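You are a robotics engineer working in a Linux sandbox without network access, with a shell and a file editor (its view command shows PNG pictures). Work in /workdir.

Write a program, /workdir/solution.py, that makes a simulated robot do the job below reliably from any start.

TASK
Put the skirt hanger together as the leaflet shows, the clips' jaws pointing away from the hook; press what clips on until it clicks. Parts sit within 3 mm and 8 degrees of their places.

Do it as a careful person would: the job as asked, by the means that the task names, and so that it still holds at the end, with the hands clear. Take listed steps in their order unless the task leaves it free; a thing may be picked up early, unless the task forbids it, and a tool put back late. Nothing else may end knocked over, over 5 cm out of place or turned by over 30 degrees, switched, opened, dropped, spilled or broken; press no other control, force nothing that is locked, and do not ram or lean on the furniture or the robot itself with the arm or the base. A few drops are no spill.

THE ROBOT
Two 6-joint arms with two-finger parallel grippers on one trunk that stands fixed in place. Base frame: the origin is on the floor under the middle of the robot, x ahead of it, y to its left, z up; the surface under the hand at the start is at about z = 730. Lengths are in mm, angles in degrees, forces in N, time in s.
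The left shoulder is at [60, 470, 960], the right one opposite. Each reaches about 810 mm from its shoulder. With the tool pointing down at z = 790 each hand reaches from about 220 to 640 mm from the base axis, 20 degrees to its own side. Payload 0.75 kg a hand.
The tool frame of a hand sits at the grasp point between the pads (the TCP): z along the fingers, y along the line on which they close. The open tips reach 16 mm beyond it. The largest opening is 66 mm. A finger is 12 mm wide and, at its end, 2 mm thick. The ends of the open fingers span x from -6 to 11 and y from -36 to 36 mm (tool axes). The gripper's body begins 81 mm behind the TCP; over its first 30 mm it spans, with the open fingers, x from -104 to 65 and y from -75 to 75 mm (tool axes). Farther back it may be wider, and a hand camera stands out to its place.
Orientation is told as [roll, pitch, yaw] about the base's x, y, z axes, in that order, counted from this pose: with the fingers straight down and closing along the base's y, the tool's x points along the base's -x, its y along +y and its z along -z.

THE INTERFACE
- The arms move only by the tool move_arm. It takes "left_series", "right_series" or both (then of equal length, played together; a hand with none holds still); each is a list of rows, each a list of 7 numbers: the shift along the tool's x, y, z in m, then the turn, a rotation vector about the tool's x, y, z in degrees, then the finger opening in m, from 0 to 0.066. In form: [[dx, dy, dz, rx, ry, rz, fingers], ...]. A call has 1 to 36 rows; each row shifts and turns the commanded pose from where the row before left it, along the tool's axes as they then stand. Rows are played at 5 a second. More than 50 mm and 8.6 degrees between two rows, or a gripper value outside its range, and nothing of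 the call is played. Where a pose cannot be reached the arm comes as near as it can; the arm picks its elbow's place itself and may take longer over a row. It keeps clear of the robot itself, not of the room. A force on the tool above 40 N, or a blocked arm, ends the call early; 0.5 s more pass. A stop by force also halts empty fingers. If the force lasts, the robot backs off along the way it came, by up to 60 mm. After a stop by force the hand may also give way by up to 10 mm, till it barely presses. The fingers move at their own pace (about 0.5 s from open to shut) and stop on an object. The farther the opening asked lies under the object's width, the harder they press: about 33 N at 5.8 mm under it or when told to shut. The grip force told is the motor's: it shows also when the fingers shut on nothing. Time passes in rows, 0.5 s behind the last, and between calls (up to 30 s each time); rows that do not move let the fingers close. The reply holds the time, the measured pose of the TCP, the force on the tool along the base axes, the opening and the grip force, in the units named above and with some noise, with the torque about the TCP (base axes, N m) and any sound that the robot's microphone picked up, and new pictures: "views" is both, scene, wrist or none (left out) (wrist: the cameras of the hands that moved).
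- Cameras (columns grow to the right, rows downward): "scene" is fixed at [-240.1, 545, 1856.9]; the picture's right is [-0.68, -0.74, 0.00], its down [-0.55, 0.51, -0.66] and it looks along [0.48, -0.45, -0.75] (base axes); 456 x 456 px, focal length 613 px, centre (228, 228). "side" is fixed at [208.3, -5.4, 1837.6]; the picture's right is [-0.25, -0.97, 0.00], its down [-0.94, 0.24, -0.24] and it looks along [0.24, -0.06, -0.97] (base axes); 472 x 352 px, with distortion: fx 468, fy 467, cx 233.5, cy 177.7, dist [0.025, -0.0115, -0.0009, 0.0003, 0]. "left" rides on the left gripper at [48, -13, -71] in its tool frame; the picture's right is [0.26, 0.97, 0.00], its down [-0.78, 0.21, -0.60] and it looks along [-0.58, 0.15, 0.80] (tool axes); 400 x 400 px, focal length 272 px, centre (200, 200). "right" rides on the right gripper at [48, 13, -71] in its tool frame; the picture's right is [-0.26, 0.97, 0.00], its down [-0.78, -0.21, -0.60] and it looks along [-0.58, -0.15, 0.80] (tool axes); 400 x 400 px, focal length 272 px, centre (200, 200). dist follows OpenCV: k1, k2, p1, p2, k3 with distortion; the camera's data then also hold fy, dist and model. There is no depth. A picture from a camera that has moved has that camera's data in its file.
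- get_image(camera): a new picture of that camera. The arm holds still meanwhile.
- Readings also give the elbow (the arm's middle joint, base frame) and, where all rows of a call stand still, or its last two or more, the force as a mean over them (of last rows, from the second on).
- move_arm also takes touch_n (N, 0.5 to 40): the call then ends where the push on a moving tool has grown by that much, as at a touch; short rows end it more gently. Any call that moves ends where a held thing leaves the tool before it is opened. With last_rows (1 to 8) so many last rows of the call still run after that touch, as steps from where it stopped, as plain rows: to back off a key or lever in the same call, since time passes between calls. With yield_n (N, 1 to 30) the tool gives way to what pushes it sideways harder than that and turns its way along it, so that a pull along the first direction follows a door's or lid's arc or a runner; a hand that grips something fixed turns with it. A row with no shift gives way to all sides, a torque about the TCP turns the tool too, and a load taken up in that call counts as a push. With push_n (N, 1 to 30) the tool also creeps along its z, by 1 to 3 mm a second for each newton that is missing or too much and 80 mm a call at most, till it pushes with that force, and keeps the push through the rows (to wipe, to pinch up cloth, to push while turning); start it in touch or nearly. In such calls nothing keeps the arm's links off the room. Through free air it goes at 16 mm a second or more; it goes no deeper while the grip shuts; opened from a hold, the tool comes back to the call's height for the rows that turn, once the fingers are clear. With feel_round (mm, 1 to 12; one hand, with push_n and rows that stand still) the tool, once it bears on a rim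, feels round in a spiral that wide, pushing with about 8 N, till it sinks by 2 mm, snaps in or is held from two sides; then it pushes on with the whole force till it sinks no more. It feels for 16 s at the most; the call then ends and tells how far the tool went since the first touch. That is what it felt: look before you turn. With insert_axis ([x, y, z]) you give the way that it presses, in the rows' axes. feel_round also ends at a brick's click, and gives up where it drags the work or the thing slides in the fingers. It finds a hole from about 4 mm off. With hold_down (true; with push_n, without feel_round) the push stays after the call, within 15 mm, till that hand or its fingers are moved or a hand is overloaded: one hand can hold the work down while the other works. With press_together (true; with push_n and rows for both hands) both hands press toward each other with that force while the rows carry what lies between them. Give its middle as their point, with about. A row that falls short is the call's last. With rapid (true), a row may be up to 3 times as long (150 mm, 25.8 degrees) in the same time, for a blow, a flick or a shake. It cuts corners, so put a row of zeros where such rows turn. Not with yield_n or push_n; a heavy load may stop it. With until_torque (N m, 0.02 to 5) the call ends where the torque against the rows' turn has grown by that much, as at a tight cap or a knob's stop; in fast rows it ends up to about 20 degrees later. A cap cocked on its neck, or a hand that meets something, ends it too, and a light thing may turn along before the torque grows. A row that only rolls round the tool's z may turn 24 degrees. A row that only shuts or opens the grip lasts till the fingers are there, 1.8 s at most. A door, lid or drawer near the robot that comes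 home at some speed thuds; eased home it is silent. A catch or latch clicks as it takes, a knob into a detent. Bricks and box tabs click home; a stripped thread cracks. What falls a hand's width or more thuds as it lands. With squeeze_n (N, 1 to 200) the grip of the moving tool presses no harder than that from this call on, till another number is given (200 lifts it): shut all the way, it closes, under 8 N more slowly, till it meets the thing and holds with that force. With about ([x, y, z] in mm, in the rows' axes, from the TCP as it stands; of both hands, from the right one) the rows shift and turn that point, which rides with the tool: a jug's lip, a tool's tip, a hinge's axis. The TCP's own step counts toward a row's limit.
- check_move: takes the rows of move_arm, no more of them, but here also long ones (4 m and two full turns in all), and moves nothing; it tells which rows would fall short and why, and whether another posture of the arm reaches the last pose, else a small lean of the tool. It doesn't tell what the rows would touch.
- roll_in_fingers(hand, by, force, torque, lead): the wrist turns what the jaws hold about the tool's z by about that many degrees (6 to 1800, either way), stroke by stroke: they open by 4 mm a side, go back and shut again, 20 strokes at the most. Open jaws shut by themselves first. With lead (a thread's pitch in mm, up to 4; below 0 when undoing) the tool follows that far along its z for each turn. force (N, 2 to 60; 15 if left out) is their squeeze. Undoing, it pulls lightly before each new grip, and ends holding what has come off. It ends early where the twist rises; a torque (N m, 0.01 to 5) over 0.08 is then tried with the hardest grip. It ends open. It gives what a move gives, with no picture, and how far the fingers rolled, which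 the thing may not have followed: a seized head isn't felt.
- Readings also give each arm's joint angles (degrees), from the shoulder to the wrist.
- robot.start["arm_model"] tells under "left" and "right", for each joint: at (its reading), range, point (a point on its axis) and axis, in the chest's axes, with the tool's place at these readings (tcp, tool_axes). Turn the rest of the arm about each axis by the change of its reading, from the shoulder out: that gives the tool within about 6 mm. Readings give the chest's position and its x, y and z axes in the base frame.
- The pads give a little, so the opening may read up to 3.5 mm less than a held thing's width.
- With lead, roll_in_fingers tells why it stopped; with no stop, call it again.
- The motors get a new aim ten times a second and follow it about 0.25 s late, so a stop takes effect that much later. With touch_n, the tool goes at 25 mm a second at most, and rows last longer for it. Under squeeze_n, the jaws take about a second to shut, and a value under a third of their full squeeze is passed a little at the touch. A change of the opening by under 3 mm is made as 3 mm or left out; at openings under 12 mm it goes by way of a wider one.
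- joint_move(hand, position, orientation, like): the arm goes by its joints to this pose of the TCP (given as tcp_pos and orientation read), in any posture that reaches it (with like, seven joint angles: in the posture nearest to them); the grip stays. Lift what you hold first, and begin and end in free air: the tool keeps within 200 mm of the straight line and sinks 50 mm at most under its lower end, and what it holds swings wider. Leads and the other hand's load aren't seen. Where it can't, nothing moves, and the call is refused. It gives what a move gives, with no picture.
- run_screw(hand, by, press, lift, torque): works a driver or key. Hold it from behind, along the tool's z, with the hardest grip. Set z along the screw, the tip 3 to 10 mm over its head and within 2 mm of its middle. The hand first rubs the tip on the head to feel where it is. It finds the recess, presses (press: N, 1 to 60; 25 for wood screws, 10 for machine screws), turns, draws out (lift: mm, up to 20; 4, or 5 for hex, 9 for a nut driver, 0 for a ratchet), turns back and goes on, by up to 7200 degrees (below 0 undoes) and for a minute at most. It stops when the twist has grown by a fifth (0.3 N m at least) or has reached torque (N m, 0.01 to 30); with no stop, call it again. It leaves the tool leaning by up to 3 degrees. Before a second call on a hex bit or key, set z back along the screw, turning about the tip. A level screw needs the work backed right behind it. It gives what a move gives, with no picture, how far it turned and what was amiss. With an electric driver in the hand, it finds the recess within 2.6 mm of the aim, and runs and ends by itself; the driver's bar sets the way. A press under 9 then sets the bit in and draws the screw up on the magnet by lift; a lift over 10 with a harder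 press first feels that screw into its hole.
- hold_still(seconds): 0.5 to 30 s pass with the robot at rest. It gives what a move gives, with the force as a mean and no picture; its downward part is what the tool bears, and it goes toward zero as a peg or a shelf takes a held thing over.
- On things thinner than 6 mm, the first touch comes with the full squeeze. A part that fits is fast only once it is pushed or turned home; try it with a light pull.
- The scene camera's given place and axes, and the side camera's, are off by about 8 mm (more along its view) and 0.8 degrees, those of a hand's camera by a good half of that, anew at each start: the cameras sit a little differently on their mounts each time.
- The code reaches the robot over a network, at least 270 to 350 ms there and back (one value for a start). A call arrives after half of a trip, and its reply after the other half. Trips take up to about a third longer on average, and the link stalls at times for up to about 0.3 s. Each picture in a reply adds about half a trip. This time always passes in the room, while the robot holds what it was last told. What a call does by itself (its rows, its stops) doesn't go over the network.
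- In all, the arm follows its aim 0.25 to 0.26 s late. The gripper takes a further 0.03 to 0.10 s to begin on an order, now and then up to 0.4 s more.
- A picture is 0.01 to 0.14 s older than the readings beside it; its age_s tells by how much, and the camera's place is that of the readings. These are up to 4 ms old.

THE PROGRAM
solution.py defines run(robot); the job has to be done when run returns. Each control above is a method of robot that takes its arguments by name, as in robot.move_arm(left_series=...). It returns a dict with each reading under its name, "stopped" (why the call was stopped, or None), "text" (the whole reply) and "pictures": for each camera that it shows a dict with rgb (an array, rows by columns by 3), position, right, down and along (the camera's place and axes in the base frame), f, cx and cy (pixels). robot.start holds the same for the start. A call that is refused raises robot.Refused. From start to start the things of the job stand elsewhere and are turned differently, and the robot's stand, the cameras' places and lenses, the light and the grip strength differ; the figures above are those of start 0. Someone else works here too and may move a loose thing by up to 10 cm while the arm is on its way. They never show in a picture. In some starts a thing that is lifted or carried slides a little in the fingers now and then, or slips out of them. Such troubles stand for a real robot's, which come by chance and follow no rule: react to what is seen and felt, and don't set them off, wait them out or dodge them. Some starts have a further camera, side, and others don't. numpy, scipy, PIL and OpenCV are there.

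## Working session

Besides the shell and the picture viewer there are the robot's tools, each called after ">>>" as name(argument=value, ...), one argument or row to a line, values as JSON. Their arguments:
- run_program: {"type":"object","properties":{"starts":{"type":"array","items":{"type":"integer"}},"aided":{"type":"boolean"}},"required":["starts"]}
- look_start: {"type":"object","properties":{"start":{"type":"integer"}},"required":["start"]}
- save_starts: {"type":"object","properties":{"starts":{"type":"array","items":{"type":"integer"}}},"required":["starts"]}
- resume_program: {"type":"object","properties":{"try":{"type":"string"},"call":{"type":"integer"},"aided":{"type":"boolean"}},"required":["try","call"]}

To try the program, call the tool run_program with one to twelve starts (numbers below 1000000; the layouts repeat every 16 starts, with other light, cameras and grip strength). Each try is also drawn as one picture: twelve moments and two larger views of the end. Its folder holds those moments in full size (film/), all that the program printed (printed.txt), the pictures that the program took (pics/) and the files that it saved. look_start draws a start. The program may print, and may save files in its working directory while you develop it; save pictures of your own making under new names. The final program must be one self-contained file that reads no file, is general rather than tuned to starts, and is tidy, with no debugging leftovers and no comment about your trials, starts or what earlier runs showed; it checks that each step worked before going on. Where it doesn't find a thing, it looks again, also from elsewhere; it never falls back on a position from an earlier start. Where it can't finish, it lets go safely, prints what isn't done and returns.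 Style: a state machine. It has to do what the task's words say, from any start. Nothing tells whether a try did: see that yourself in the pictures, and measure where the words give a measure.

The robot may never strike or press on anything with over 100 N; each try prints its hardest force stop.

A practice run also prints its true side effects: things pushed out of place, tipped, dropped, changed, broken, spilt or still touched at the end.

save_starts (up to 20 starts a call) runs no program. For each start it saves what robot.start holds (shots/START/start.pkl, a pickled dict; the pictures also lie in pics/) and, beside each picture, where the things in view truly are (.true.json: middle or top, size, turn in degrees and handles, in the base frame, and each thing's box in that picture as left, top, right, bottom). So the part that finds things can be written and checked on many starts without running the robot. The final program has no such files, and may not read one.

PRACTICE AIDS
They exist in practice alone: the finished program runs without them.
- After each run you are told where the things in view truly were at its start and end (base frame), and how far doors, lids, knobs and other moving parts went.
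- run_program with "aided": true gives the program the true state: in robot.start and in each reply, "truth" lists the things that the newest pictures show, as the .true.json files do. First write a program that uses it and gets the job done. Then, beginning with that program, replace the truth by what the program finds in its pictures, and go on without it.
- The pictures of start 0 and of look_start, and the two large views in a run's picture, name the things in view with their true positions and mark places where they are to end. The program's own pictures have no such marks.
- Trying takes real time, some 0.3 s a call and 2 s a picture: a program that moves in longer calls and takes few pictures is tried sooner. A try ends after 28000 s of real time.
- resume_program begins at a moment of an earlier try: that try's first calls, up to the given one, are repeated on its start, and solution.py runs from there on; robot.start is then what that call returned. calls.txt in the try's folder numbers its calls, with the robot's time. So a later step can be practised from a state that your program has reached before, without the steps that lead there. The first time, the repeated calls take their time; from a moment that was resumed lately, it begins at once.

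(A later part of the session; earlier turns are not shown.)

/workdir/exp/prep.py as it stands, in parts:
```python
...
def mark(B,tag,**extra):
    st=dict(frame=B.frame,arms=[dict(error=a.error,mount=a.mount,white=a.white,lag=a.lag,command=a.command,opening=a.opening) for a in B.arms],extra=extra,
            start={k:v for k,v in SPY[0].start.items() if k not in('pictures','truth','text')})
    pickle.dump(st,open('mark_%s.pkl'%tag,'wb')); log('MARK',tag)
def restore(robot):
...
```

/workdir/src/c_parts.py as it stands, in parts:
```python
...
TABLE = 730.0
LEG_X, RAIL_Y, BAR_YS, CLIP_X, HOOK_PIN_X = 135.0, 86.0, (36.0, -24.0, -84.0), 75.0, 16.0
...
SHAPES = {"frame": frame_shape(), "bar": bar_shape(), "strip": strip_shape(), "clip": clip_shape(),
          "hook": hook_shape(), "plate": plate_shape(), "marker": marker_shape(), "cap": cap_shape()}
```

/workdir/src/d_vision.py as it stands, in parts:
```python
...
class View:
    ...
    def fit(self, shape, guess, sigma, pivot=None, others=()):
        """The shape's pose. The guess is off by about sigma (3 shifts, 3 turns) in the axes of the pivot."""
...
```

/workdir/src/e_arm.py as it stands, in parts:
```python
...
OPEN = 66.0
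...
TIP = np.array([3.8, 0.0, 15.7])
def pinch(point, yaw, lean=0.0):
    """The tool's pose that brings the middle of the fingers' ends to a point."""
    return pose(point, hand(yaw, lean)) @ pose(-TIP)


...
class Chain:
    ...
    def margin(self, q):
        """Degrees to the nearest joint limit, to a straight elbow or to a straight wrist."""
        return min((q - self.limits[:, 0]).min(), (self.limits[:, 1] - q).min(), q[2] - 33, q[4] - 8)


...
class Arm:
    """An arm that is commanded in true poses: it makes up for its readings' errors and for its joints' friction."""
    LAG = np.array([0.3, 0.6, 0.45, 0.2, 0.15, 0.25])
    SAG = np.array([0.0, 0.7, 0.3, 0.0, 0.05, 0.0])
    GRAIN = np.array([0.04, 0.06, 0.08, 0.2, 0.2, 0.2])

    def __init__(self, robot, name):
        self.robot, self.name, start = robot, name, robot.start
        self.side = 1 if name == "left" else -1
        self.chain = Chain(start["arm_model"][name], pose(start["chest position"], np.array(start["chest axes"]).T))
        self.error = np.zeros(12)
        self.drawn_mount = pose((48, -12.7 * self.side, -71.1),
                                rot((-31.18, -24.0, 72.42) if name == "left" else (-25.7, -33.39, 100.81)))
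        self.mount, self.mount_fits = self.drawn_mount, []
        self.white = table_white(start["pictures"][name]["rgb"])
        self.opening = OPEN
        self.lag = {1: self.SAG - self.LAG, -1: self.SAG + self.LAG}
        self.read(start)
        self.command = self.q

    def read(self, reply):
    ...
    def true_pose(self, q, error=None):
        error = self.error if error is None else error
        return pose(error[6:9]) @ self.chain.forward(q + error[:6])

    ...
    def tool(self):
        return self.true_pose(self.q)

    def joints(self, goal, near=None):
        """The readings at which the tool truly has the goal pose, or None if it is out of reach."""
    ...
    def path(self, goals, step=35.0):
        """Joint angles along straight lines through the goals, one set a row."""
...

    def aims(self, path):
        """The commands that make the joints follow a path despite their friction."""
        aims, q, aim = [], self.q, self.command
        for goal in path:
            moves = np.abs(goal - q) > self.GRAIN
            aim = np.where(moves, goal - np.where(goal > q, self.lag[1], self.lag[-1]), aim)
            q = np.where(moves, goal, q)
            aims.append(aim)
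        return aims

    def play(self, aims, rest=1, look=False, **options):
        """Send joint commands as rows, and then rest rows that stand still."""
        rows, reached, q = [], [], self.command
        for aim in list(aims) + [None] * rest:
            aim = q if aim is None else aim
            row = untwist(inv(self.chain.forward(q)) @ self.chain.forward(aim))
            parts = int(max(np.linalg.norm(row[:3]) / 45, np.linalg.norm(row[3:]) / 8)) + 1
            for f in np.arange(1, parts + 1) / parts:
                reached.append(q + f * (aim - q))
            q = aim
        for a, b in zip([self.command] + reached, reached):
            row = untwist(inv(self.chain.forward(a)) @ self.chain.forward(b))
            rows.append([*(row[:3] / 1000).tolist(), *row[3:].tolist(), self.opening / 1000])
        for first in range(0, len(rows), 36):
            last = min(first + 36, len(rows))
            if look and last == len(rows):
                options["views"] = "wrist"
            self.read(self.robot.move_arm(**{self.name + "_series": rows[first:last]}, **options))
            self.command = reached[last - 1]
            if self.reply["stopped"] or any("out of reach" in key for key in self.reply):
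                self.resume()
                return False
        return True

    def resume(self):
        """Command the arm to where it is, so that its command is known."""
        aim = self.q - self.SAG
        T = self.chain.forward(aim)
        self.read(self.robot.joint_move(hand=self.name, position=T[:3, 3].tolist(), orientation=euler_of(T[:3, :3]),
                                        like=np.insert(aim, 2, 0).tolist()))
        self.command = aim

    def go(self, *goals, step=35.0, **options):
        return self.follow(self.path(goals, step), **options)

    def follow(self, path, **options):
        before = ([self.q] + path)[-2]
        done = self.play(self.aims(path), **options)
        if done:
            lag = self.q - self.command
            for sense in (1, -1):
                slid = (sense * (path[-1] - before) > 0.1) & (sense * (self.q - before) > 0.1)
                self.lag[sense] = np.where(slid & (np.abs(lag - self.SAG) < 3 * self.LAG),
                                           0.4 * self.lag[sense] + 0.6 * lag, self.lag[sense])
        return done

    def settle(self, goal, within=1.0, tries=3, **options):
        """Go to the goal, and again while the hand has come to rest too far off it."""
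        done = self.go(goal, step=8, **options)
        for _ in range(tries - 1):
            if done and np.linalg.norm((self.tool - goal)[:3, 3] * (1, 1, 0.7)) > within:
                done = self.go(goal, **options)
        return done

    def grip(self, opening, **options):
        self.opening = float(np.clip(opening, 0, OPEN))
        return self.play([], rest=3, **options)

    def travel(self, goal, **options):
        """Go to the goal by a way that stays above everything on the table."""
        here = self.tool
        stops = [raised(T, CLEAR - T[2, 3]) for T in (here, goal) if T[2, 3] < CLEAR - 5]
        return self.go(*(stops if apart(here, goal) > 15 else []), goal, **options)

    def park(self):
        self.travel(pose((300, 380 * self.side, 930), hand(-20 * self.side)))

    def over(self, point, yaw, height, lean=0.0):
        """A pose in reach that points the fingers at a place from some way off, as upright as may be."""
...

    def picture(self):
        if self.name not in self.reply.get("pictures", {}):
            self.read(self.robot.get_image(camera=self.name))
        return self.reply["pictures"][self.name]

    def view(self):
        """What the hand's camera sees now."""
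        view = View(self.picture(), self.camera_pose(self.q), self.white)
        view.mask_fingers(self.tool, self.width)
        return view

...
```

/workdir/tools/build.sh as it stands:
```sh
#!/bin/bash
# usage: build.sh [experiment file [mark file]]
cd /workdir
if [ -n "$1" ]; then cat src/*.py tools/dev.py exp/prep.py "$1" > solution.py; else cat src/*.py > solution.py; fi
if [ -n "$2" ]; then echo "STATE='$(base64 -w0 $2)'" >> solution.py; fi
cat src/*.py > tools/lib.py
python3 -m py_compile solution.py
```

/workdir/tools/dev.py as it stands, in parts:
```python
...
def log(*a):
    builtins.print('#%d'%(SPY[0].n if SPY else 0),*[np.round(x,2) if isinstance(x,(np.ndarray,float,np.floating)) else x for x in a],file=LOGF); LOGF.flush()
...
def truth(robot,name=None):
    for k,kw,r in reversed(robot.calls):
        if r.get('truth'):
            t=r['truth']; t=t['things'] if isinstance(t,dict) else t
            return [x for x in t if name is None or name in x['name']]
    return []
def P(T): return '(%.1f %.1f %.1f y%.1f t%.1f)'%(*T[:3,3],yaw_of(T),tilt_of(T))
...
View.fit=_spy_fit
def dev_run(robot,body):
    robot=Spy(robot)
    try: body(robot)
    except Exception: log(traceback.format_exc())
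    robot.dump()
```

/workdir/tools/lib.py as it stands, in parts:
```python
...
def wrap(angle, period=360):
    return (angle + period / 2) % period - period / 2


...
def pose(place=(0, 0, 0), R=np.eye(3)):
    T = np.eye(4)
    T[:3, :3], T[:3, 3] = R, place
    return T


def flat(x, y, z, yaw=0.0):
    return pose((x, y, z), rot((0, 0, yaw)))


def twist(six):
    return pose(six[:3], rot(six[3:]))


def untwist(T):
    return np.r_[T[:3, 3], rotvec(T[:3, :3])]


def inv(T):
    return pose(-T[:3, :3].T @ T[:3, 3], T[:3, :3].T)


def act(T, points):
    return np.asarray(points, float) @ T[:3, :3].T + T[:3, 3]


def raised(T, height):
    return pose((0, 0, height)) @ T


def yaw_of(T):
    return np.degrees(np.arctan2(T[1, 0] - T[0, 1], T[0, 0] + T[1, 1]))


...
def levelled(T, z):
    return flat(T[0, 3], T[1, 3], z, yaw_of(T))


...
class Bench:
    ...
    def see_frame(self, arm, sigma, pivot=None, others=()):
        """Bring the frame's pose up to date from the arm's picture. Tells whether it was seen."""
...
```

View /workdir/v/m.png

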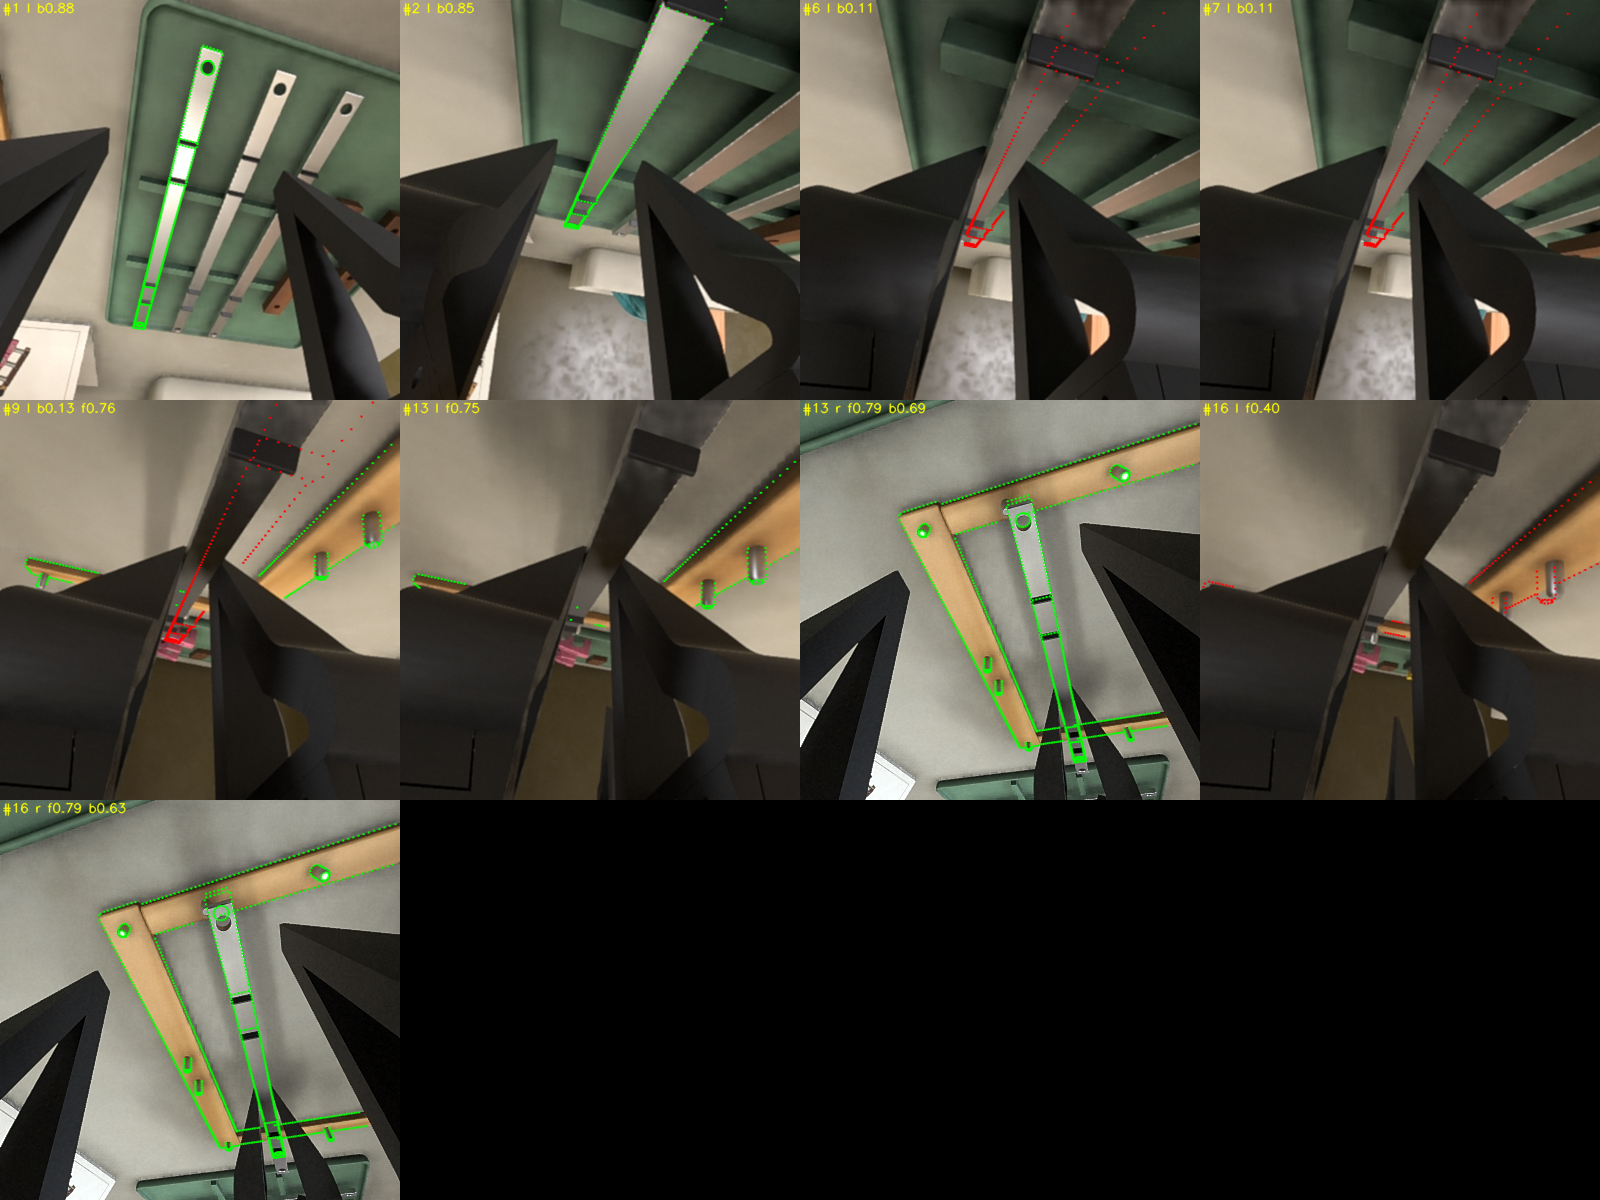

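```bash
cd /workdir
python3 - <<'E'
s=open('src/e_arm.py').read()
a=s.index("    def aims(self, path):"); b=s.index("    def play(self")
s=s[:a]+'''    def aims(self, path):
        """The commands that make the joints follow a path despite their friction, and each joint's last sense."""
        aims, q, aim, sense = [], self.q, self.command, np.zeros(6)
        for goal in path:
            moves = np.abs(goal - q) > self.GRAIN
            sense = np.where(moves, np.sign(goal - q), sense)
            aim = np.where(sense == 0, aim, goal - self.sag + sense * self.slack)
            q = np.where(moves, goal, q)
            aims.append(aim)
        return aims, sense

'''+s[b:]
a=s.index("    def follow(self"); b=s.index("    def settle(")
s=s[:a]+'''    def follow(self, path, free=True, **options):
        """Follow a path. In free air, what the joints fall short by tells how they sag and rub."""
        aims, sense = self.aims(path)
        done = self.play(aims, **options)
        if done and free:
            miss = np.clip(self.q - path[-1], -1, 1) * np.abs(sense)
            self.sag = self.sag + 0.5 * miss
            self.slack = np.clip(self.slack - 0.3 * sense * miss, 0.3 * self.SLACK, 2.5 * self.SLACK)
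        return done

'''+s[b:]
s=s.replace("    LAG = np.array([0.3, 0.6, 0.45, 0.2, 0.15, 0.25])\n","    SLACK = np.array([0.35, 0.6, 0.45, 0.2, 0.15, 0.25])\n")
s=s.replace("self.lag = {1: self.SAG - self.LAG, -1: self.SAG + self.LAG}","self.sag, self.slack = self.SAG, self.SLACK")
s=s.replace("aim = self.q - self.SAG","aim = self.q - self.sag")
s=s.replace('''    def picture(self):
        if self.name not in self.reply.get("pictures", {}):
            self.read(self.robot.get_image(camera=self.name))
''','''    def look(self):
        self.read(self.robot.get_image(camera=self.name))

    def picture(self):
        if self.name not in self.reply.get("pictures", {}):
            self.look()
''')
open('src/e_arm.py','w').write(s)
s=open('exp/prep.py').read()
s=s.replace("lag=a.lag","sag=a.sag,slack=a.slack")
open('exp/prep.py','w').write(s)
s=open('tools/dev.py').read()
s=s.replace("def dev_run(","""_follow=Arm.follow
def _spy_follow(self,path,**kw):
    q0=self.q; r=_follow(self,path,**kw)
    DATA.append(dict(n=SPY[0].n,arm=self.name,q0=q0,q=self.q,command=self.command,goal=path[-1],rows=len(path),sag=self.sag,slack=self.slack,miss=(self.tool-self.true_pose(path[-1]))[:3,3],free=kw.get('free',True)))
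    return r
Arm.follow=_spy_follow
def dev_run(""")
open('tools/dev.py','w').write(s)
E
cat > exp/e8.py <<'E'
def pick(B,A,name,T,G,width,first):
    sh=SHAPES[name]
    A.opening=OPEN; A.travel(first,look=True)
    f=A.view().fit(sh,T,(6,6,4,.7,.7,3),pose(act(T@G,TIP))); log(name,f.share,f.seen,P(f.pose),P(T)); T=f.pose
    return T
def grasp(B,A,name,T,G,width):
    sh=SHAPES[name]
    A.opening=width+16; A.go(raised(T@G,14),look=True)
    f=A.view().fit(sh,T,(1.5,1.5,1.5,.3,.3,.4),pose(act(T@G,TIP))); log(name,f.share,f.seen,P(f.pose)); T=f.pose
    A.settle(raised(T@G,11),1.2)
    A.settle(T@G,1.2); log('at',untwist(inv(T@G)@A.tool),A.force)
    A.grip(0,look=True); log('grip',A.width,A.force)
    D=untwist(pose(-TIP)@inv(A.tool)@T@G@pose(TIP))*(1,0,1,0,1,0)
    return pose(TIP)@twist(D)@pose(-TIP)@inv(G)
def inhand(A,name,H,G):
    f=A.view().fit(SHAPES[name],A.tool@H,(1,.7,.7,.5,.5,.7),A.tool@pose(TIP)); H=inv(A.tool)@f.pose
    log('held',f.share,f.seen,untwist(G@H),A.width,A.force); return H
def least_lean(A,T,point,yaw):
    for lean in range(0,45,4):
        G=pinch(point,yaw,lean); q=A.joints(raised(T@G,15))
        if q is not None and A.chain.margin(q)>6: return G
def body(robot):
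    B,X=restore(robot); L,R=B.arms; loose=X['loose']
    sh=SHAPES['bar']
    T=min(loose['bar'],key=lambda T:T[1,3]); T=flat(*T[:3,3],wrap(yaw_of(T),180))
    stage=B.frame@flat(0,-54,7.6)
    G=least_lean(L,stage,(0,0,-1),0)
    T=pick(B,L,'bar',T,G,11.8,L.over(act(T,(-110,0,0)),0,90))
    H=grasp(B,L,'bar',T,G,11.8); H=inhand(L,'bar',H,G)
    L.travel(raised(stage,25)@inv(H),look=True); H=inhand(L,'bar',H,G)
    L.settle(raised(stage,18)@inv(H),2); L.go(raised(stage,-1)@inv(H),step=5,free=False); L.grip(26); L.go(raised(L.tool,40)); L.park()
    G=pinch((0,0,-1),0,0)
    T=pick(B,R,'bar',stage,G,11.8,raised(stage@G,70))
    B.see_frame(R,(3,3,3,.5,.5,.7),pose(act(stage@G,TIP)),[(sh,T)])
    H=grasp(B,R,'bar',T,G,11.8); H=inhand(R,'bar',H,G)
    seat=flat(0,BAR_YS[0],7.6)
    R.go(raised(R.tool,30),raised(B.frame@seat,30)@inv(H),step=15,look=True); H=inhand(R,'bar',H,G)
    FR=levelled(B.frame,TABLE)
    far=act(B.frame@seat,(-140,0,13))
    L.opening=OPEN; L.travel(L.over(far,-90,70,20),look=True)
    mark(B,'b',H=H,loose=loose,FR=FR,G=G)
    def ends(rel): return np.r_[act(rel,(-135,0,0))+(135,0,0),act(rel,(135,0,0))-(135,0,0)]
    def observe(H,FR):
        L.look(); v=L.view(); rel=inv(B.frame)@R.tool@H
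        ff=v.fit(SHAPES['frame'],FR,(3,3,3,.4,.4,.5),pose(far),[(sh,FR@rel)]); FR=ff.pose
        fb=v.fit(sh,FR@rel,(2,2,1.5,.5,.8,.8),FR@rel)
        log('  kin',ends(inv(seat)@rel),'obs',ends(inv(FR@seat)@fb.pose),fb.share,ff.share,P(FR))
        return FR
    for trial in range(5):
        for it in range(3):
            R.settle(raised(B.frame@seat,16.5)@inv(H),0.7,look=True)
            B.see_frame(R,(.7,.7,.7,.15,.15,.15),pose(act(R.tool,TIP)),[(sh,R.tool@H)])
            H=inhand(R,'bar',H,G)
            FR=observe(H,FR)
            e=ends(inv(B.frame@seat)@R.tool@H)
            if np.abs(e[[0,1,3,4]]).max()<0.9: break
        R.go(raised(B.frame@seat,-1)@inv(H),step=2,free=False)
        log('down',ends(inv(B.frame@seat)@R.tool@H),R.force,[(t['centre'],t['yaw'],t['tilt']) for t in truth(robot,'bar')][:1])
        FR=observe(H,FR)
        R.go(raised(B.frame@seat,22)@inv(H),step=3,look=True,free=False); H=inhand(R,'bar',H,G)
        B.see_frame(R,(2,2,.7,.15,.15,.7),pose(act(R.tool,TIP)),[(sh,R.tool@H)])
E
tools/build.sh exp/e8.py runs/012_start2/mark_a.pkl
```

```text
(no output)
```

>>> resume_program(
  try="012_start2",
  call=45,
  aided=true,
)

```text
start 2: the program ran to its end; ended at 240 s after 28 calls; force stops 0; side effects: hanger bar is still touched; picture: runs/014_start2/film.png
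truly, at the start (base frame, mm): hanger frame middle [418.0, -64.0, 741.0], turned -132.0 degrees; clip bar middle [450.0, 180.0, 748.0], turned 0.0 degrees; clip bar middle [450.0, 223.0, 748.0], turned 0.0 degrees; clip bar middle [450.0, 266.0, 748.0], turned 0.0 degrees; side strip middle [450.0, 310.0, 747.0], turned -90.0 degrees; side strip middle [450.0, 356.0, 747.0], turned -90.0 degrees; skirt clip middle [335.0, -321.0, 745.0], turned -86.0 degrees; skirt clip middle [335.0, -394.0, 745.0], turned -95.0 degrees; skirt clip middle [335.0, -470.0, 745.0], turned -88.0 degrees; skirt clip middle [413.0, -321.0, 745.0], turned -86.0 degrees; skirt clip middle [408.0, -394.0, 745.0], turned -27.0 degrees; skirt clip middle [413.0, -470.0, 745.0], turned -88.0 degrees; hanger hook middle [534.0, -340.0, 746.0], turned -90.0 degrees; head plate middle [472.0, -455.0, 739.0], turned -90.0 degrees; size marker middle [523.0, -455.0, 743.0], turned -90.0 degrees; corner cap middle [563.0, -462.0, 742.0], turned -109.0 degrees
truly, at the end (base frame, mm): hanger frame middle [370.0, -84.0, 741.0], turned -89.0 degrees; clip bar middle [407.0, -79.0, 763.0], turned -89.0 degrees; clip bar middle [450.0, 223.0, 748.0], turned 0.0 degrees; clip bar middle [450.0, 266.0, 748.0], turned 0.0 degrees; side strip middle [450.0, 310.0, 747.0], turned -90.0 degrees; side strip middle [450.0, 356.0, 747.0], turned -90.0 degrees; skirt clip middle [335.0, -321.0, 745.0], turned -86.0 degrees; skirt clip middle [335.0, -394.0, 745.0], turned -95.0 degrees; skirt clip middle [335.0, -470.0, 745.0], turned -88.0 degrees; skirt clip middle [413.0, -321.0, 745.0], turned -86.0 degrees; skirt clip middle [408.0, -394.0, 745.0], turned -27.0 degrees; skirt clip middle [413.0,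 -470.0, 745.0], turned -88.0 degrees; hanger hook middle [534.0, -340.0, 746.0], turned -90.0 degrees; head plate middle [472.0, -455.0, 739.0], turned -90.0 degrees; size marker middle [523.0, -455.0, 743.0], turned -90.0 degrees; corner cap middle [563.0, -462.0, 742.0], turned -109.0 degrees
```

```bash
cd /workdir && cat $(ls -d runs/* | tail -1)/out.txt | cut -c1-250
```

```text
#1 bar 0.88 264.19 (453.6 173.6 744.3 y-0.8 t0.3) (452.0 172.0 743.0 y-2.2 t0.0)
#2 bar 0.93 205.19 (456.1 171.8 743.7 y-0.9 t0.5)
#5 at [ 0.55 -0.54  0.42 -0.07  0.24 -0.09] [-4.   4.5  2.9]
#6 grip 10.9 [-3.6  4.   2.1]
#6 held 0.84 125.16 [ 0.79  0.08  0.95 -0.05 -0.12 -0.27] 10.9 [-3.6  4.   2.1]
#7 held 0.87 124.83 [ 0.48  0.21  0.65 -0.09 -0.34 -0.2 ] 10.9 [-4.   8.9  0.8]
#15 bar 0.92 209.11 (313.4 -91.0 737.0 y-90.0 t0.2) (315.4 -91.9 737.6 y-90.0 t0.0)
#15 see frame right 109.74 0.9 [-0.23  0.68  0.52  0.07  0.1  -0.01]
#16 bar 0.95 233.05 (313.2 -93.0 736.9 y-90.2 t0.2)
#21 at [-0.01  0.76 -0.35 -0.17 -0.08 -0.11] [-3.  -5.5  2.9]
#22 grip 10.9 [-2.4 -2.7  1.2]
#22 held 0.99 100.59 [ 0.41 -0.34 -0.22  0.02 -0.12 -0.03] 10.9 [-2.4 -2.7  1.2]
#23 held 0.98 100.6 [ 0.43 -0.36 -0.2   0.04 -0.17 -0.03] 10.9 [-5.2 -5.8  1.4]
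#24 MARK b
#27 see frame right 189.98 0.84 [-0.52 -0.98  0.85  0.    0.08  0.14]
#27 held 0.97 100.69 [ 0.37 -0.35 -0.19  0.06 -0.23 -0.04] 10.9 [-1.3 -0.5 -4. ]
#28      t=None get_image   {'taken': ''}
#28 Traceback (most recent call last):
  File "solution.py", line 1037, in dev_run
    try: body(robot)
         ~~~~^^^^^^^
  File "solution.py", line 1132, in body
    FR=observe(H,FR)
  File "solution.py", line 1122, in observe
    L.look(); v=L.view(); rel=inv(B.frame)@R.tool@H
    ~~~~~~^^
  File "solution.py", line 784, in look
    self.read(self.robot.get_image(camera=self.name))
    ~~~~~~~~~^^^^^^^^^^^^^^^^^^^^^^^^^^^^^^^^^^^^^^^^
  File "solution.py", line 644, in read
    self.measured = pose(reply[self.name + "_tcp_pos"], euler(reply[self.name + "_orientation"]))
                         ~~~~~^^^^^^^^^^^^^^^^^^^^^^^^
KeyError: 'left_tcp_pos'
```

```bash
cd /workdir && ls && wc -l src/*.py tools/*.py exp/*.py
```

```text
__pycache__
exp
pics
runs
shots
solution.py
src
start0
tools
v
    95 src/a_geom.py
    92 src/b_shapes.py
   104 src/c_parts.py
   242 src/d_vision.py
   272 src/e_arm.py
   184 src/f_bench.py
    54 tools/base.py
    50 tools/dev.py
    63 tools/geo.py
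   989 tools/lib.py
    17 tools/mont.py
    30 tools/see.py
   126 tools/vis0.py
    25 exp/e1.py
    38 exp/e2.py
    23 exp/e3.py
    24 exp/e4.py
    24 exp/e5.py
    33 exp/e6.py
    49 exp/e7.py
    61 exp/e8.py
    39 exp/prep.py
  2634 total
```

```bash
cd /workdir && cat src/a_geom.py src/b_shapes.py src/c_parts.py
```

```text
"""Put the skirt hanger together as its leaflet shows.

Lengths are in mm, angles in degrees; a pose is a 4 x 4 matrix in the base frame.
"""
from collections import namedtuple
from itertools import product

import cv2
import numpy as np

# ---------------------------------------------------------------------------- geometry

UP = np.array([0.0, 0.0, 1.0])
HAND_DOWN = np.diag([-1.0, 1.0, -1.0])


def unit(v):
    return v / np.maximum(np.linalg.norm(v, axis=-1, keepdims=True), 1e-12)


def ramp(x, low, high):
    """0 at low, 1 at high, constant beyond them."""
    return np.clip((x - low) / (high - low), 0, 1)


def wrap(angle, period=360):
    return (angle + period / 2) % period - period / 2


def rot(vector):
    """The rotation matrix of a rotation vector."""
    return cv2.Rodrigues(np.radians(np.asarray(vector, float)))[0]


def rotvec(R):
    """The rotation vector of a rotation matrix."""
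    axis = np.array([R[2, 1] - R[1, 2], R[0, 2] - R[2, 0], R[1, 0] - R[0, 1]]) / 2
    sine, cosine = np.linalg.norm(axis), (np.trace(R) - 1) / 2
    if cosine < -0.999:
        return np.degrees(cv2.Rodrigues(np.ascontiguousarray(R))[0].ravel())
    return np.degrees(np.arctan2(sine, cosine)) * unit(axis)


def pose(place=(0, 0, 0), R=np.eye(3)):
    T = np.eye(4)
    T[:3, :3], T[:3, 3] = R, place
    return T


def flat(x, y, z, yaw=0.0):
    return pose((x, y, z), rot((0, 0, yaw)))


def twist(six):
    return pose(six[:3], rot(six[3:]))


def untwist(T):
    return np.r_[T[:3, 3], rotvec(T[:3, :3])]


def inv(T):
    return pose(-T[:3, :3].T @ T[:3, 3], T[:3, :3].T)


def act(T, points):
    return np.asarray(points, float) @ T[:3, :3].T + T[:3, 3]


def raised(T, height):
    return pose((0, 0, height)) @ T


def yaw_of(T):
    return np.degrees(np.arctan2(T[1, 0] - T[0, 1], T[0, 0] + T[1, 1]))


def tilt_of(T):
    return np.degrees(np.arccos(np.clip(T[2, 2], -1, 1)))


def levelled(T, z):
    return flat(T[0, 3], T[1, 3], z, yaw_of(T))


def apart(A, B):
    """The distance of two poses as seen from above."""
    return np.linalg.norm(A[:2, 3] - B[:2, 3])


def hand(yaw, lean=0.0):
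    """Tool axes with the fingers down, turned by yaw; lean swings the tips away from the camera."""
    return rot((0, 0, yaw)) @ rot((0, -lean, 0)) @ HAND_DOWN


# ---------------------------------------------------------------------------- shapes

WOOD, STEEL, PIN, BROWN, PINK, LABEL, YELLOW, DARK, RIB, HOLE, FINGER, GREEN = range(12)


def rectangle(x0, x1, y0, y1):
    return np.array([(x0, y0), (x1, y0), (x1, y1), (x0, y1)], float)


def arc(x, y, radius, count, start=0, stop=360):
    a = np.radians(np.linspace(start, stop, count, endpoint=stop - start != 360))
    radius = radius * 2 / (1 + np.cos((a[1] - a[0]) / 2))
    return np.c_[x + radius * np.cos(a), y + radius * np.sin(a)]


class Shape:
    """A rigid thing: points on its edges, which are sought in pictures, and convex blocks, which hide."""

    def __init__(self, step=2.0):
        self.step, self.rows, self.blocks = step, [], []

    def edge(self, a, b, face1, face2, stuff, radius=0.0, crisp=False):
        """An edge between two faces; a crisp one shows even where both faces do."""
        a, b = np.asarray(a, float), np.asarray(b, float)
        length = np.linalg.norm(b - a)
        count = max(1, round(length / self.step))
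        for f in (np.arange(count) + 0.5) / count:
            self.rows.append([*(a + f * (b - a)), *((b - a) / length), *face1, *face2,
                              radius, crisp, stuff, length / count])

    def wall(self, line, z0, z1, stuff, radius=0.0, crisp=False, closed=True, rim_only=False):
        """An upright wall along a line that has the material on its left."""
        ahead = unit(np.roll(line, -1, 0) - line)
        if not closed:
            ahead[-1] = ahead[-2]
        out = np.c_[ahead[:, 1], -ahead[:, 0], np.zeros(len(line))]
        before = np.roll(out, 1, 0)
        core = np.c_[line, np.zeros(len(line))] - radius * (out + before) / (1.001 + (out * before).sum(1))[:, None]
        low, high = UP * (z0 + radius), UP * (z1 - radius)
        for i in range(len(line) if closed else len(line) - 1):
            a, b = core[i], core[(i + 1) % len(line)]
            self.edge(a + high, b + high, UP, out[i], stuff, radius, crisp or rim_only)
            if not rim_only:
                self.edge(a + low, b + low, -UP, out[i], stuff, radius)
                if closed or i:
                    self.edge(a + low, a + high, before[i], out[i], stuff, radius)

    def block(self, outline, z0, z1, stuff):
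        ahead = unit(np.roll(outline, -1, 0) - outline)
        out = np.c_[ahead[:, 1], -ahead[:, 0], np.zeros(len(outline))]
        self.blocks.append((np.vstack([out, UP, -UP]), np.r_[(out[:, :2] * outline).sum(1), z1, -z0],
                            stuff, outline, z0, z1))

    def prism(self, outline, z0, z1, stuff, **style):
        self.wall(outline, z0, z1, stuff, **style)
        self.block(outline, z0, z1, stuff)

    def hole(self, x, y, radius, z):
        self.wall(arc(x, y, radius, 20)[::-1], 0, z, HOLE, rim_only=True)

    def done(self):
        rows = np.array(self.rows, float)
        self.points, self.along, self.face1, self.face2 = (rows[:, i:i + 3] for i in (0, 3, 6, 9))
        self.radius, self.crisp, self.length = rows[:, 12], rows[:, 13] > 0, rows[:, 15]
        self.stuff = rows[:, 14].astype(int)
        return self

    def contour(self, eye):
        """Edge points as seen from eye, their outward sense, and which are outline and which crease."""
        sight = unit(eye - self.points)
        shows1, shows2 = (self.face1 * sight).sum(1) > 0, (self.face2 * sight).sum(1) > 0
        outline, crease = shows1 != shows2, shows1 & shows2 & self.crisp
        both = self.face1 + self.face2
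        out = unit(np.cross(self.along, sight))
        out *= np.sign((out * np.where(outline[:, None], both, self.face2 - self.face1)).sum(1) + 1e-9)[:, None]
        points = self.points + self.radius[:, None] * np.where(outline[:, None], out, unit(both))
        return points, out, outline, crease

    def hides(self, eye, points, backed_by=None):
        """Which points lie behind a block, or in front of a block of the stuff backed_by."""
        hidden = np.zeros(len(points), bool)
        rays = points - eye
        reach = 1 - 1 / np.linalg.norm(rays, axis=1)
        for normals, offsets, stuff, *_ in self.blocks:
            slope = normals @ rays.T
            t = (offsets - normals @ eye)[:, None] / np.where(np.abs(slope) < 1e-9, 1e-9, slope)
            enter, leave = np.where(slope < 0, t, -1e9).max(0), np.where(slope >= 0, t, 1e9).min(0)
            limit = reach if backed_by is None else np.where(backed_by == stuff, 9, reach)
            hidden |= (enter < leave) & (leave > 0) & (enter < limit)
        return hidden


# Each part's origin is the middle of its underside. The frame's +y points to the hook.
TABLE = 730.0
LEG_X, RAIL_Y, BAR_YS, CLIP_X, HOOK_PIN_X = 135.0, 86.0, (36.0, -24.0, -84.0), 75.0, 16.0


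def frame_shape():
    s = Shape(2.5)
    s.prism(rectangle(-146, 146, 73.5, 98.5), 0, 7.8, WOOD, radius=1)
    for k in (-1, 1):
        s.prism(rectangle(k * LEG_X - 8.8, k * LEG_X + 8.8, -97.8, 74.5), 0, 7.6, WOOD, radius=1)
        for x, y, top in [(LEG_X, y, 20.7) for y in BAR_YS] + [(LEG_X, RAIL_Y, 15.6), (HOOK_PIN_X, RAIL_Y, 21.2)]:
            s.prism(arc(k * x, y, 2.9, 12), 7.8, top - 1.6, PIN)
            s.wall(arc(k * x, y, 1.9, 10), 0, top, STEEL, rim_only=True)
    return s.done()


def bar_shape():
    s = Shape()
    s.prism(rectangle(-144, 144, -5.9, 5.9), 0, 5.4, STEEL, rim_only=True)
    for k in (-1, 1):
        s.edge((k * 144, -5.9, 0), (k * 144, 5.9, 0), -UP, (k, 0, 0), STEEL)
    for k in (-1, 1):
        s.hole(k * LEG_X, 0, 3.5, 5.4)
        for x in (60.3, 89.7):
            s.prism(rectangle(k * x - 1.4, k * x + 1.4, -5.9, 5.9), 5.4, 8.2, RIB)
    return s.done()


def strip_shape():
    s = Shape()
    s.prism(rectangle(-9, 9, -74, 74), 0, 8.8, BROWN, crisp=True)
    for y in (-60, 0, 60):
        s.hole(0, y, 3.25, 8.8)
    return s.done()


def clip_shape():
    s = Shape(1.5)
    s.prism(rectangle(-11.8, 11.8, -22.9, 24.4), 10.5, 18, PINK, radius=0.6)
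    s.prism(rectangle(-11.8, 11.8, -22.9, 3.9), 0, 12, PINK, radius=0.6)
    s.prism(rectangle(-11.8, 11.8, 17.1, 24.4), 0, 12, PINK, radius=0.6)
    s.wall(rectangle(-3.05, 3.05, -14.3, 12.9), 0, 18.2, LABEL, rim_only=True)
    return s.done()


def hook_shape():
    s = Shape(1.5)
    s.prism(rectangle(-27, 27, -53.8, -32.1), 0, 6, DARK, crisp=True)
    s.prism(rectangle(-3.9, 3.9, -33, 5), 0, 6, DARK, crisp=True)
    for k in (-1, 1):
        s.hole(k * HOOK_PIN_X, -43, 3.2, 6)
    outer, inner = arc(0, 28.7, 26.3, 30, -75, 195), arc(0, 28.7, 18.9, 30, -75, 195)
    s.wall(outer, 0, 6, DARK, crisp=True, closed=False)
    s.wall(inner[::-1], 0, 6, DARK, crisp=True, closed=False)
    for i in range(0, 27, 3):
        s.block(np.array([inner[i], outer[i], outer[i + 3], inner[i + 3]]), 0, 6, DARK)
    return s.done()


def plate_shape():
    s = Shape(1.5)
    s.prism(rectangle(-35.9, 35.9, -11.9, 11.9), 0, 8.6, BROWN, crisp=True)
    for k in (-1, 1):
        s.hole(k * HOOK_PIN_X, 0, 3.35, 8.6)
    return s.done()


def marker_shape():
    s = Shape(1.2)
    s.prism(rectangle(-12.7, 12.7, -10.7, 10.7), 11, 15.9, YELLOW, crisp=True)
    s.prism(rectangle(-12.7, -5.9, -10.7, 10.7), 0, 11.5, YELLOW)
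    s.prism(rectangle(5.9, 12.7, -10.7, 10.7), 0, 11.5, YELLOW)
    return s.done()


def cap_shape():
    s = Shape(1.2)
    s.prism(arc(0, 0, 8.9, 40), 0, 12.8, DARK, radius=1)
    return s.done()


def finger_shape(opening):
    """The outline of both fingers in the tool frame."""
    s = Shape()
    for k in (-1, 1):
        def at(x, y, z):
            return x, k * (y + opening / 2), z
        inward, near = np.array([0, -k, 0.0]), np.array([1.0, 0, 0])
        s.edge(at(0.5, 0, 15.7), at(7.2, 0, 15.7), inward, inward, FINGER, crisp=True)
        s.edge(at(-2.1, 0.27, 13), at(-17.6, 4.55, -30), inward, inward, FINGER, crisp=True)
        s.edge(at(9.4, 3.6, 12.1), at(15.86, 17.7, -20), near, near, FINGER, crisp=True)
    s.done()
    s.contour = lambda eye: (s.points, s.face1, s.crisp, ~s.crisp)
    return s


FINGER_PIECES = ([(-1.1, 0, 15.7), (8.7, 0, 15.7), (8.7, 2.1, 15.7), (-1.1, 2.1, 15.7), (-28, 7.4, -59),
                  (16, 17, -20), (16, 3, -21), (18, 26, -37)],
                 [(-18, 6, -30), (19, 5, -25), (12, 28, -28), (30, 6, -52), (27, 58, -64), (-24, 7, -67),
                  (-20, 60, -65)])
SHAPES = {"frame": frame_shape(), "bar": bar_shape(), "strip": strip_shape(), "clip": clip_shape(),
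          "hook": hook_shape(), "plate": plate_shape(), "marker": marker_shape(), "cap": cap_shape()}
```

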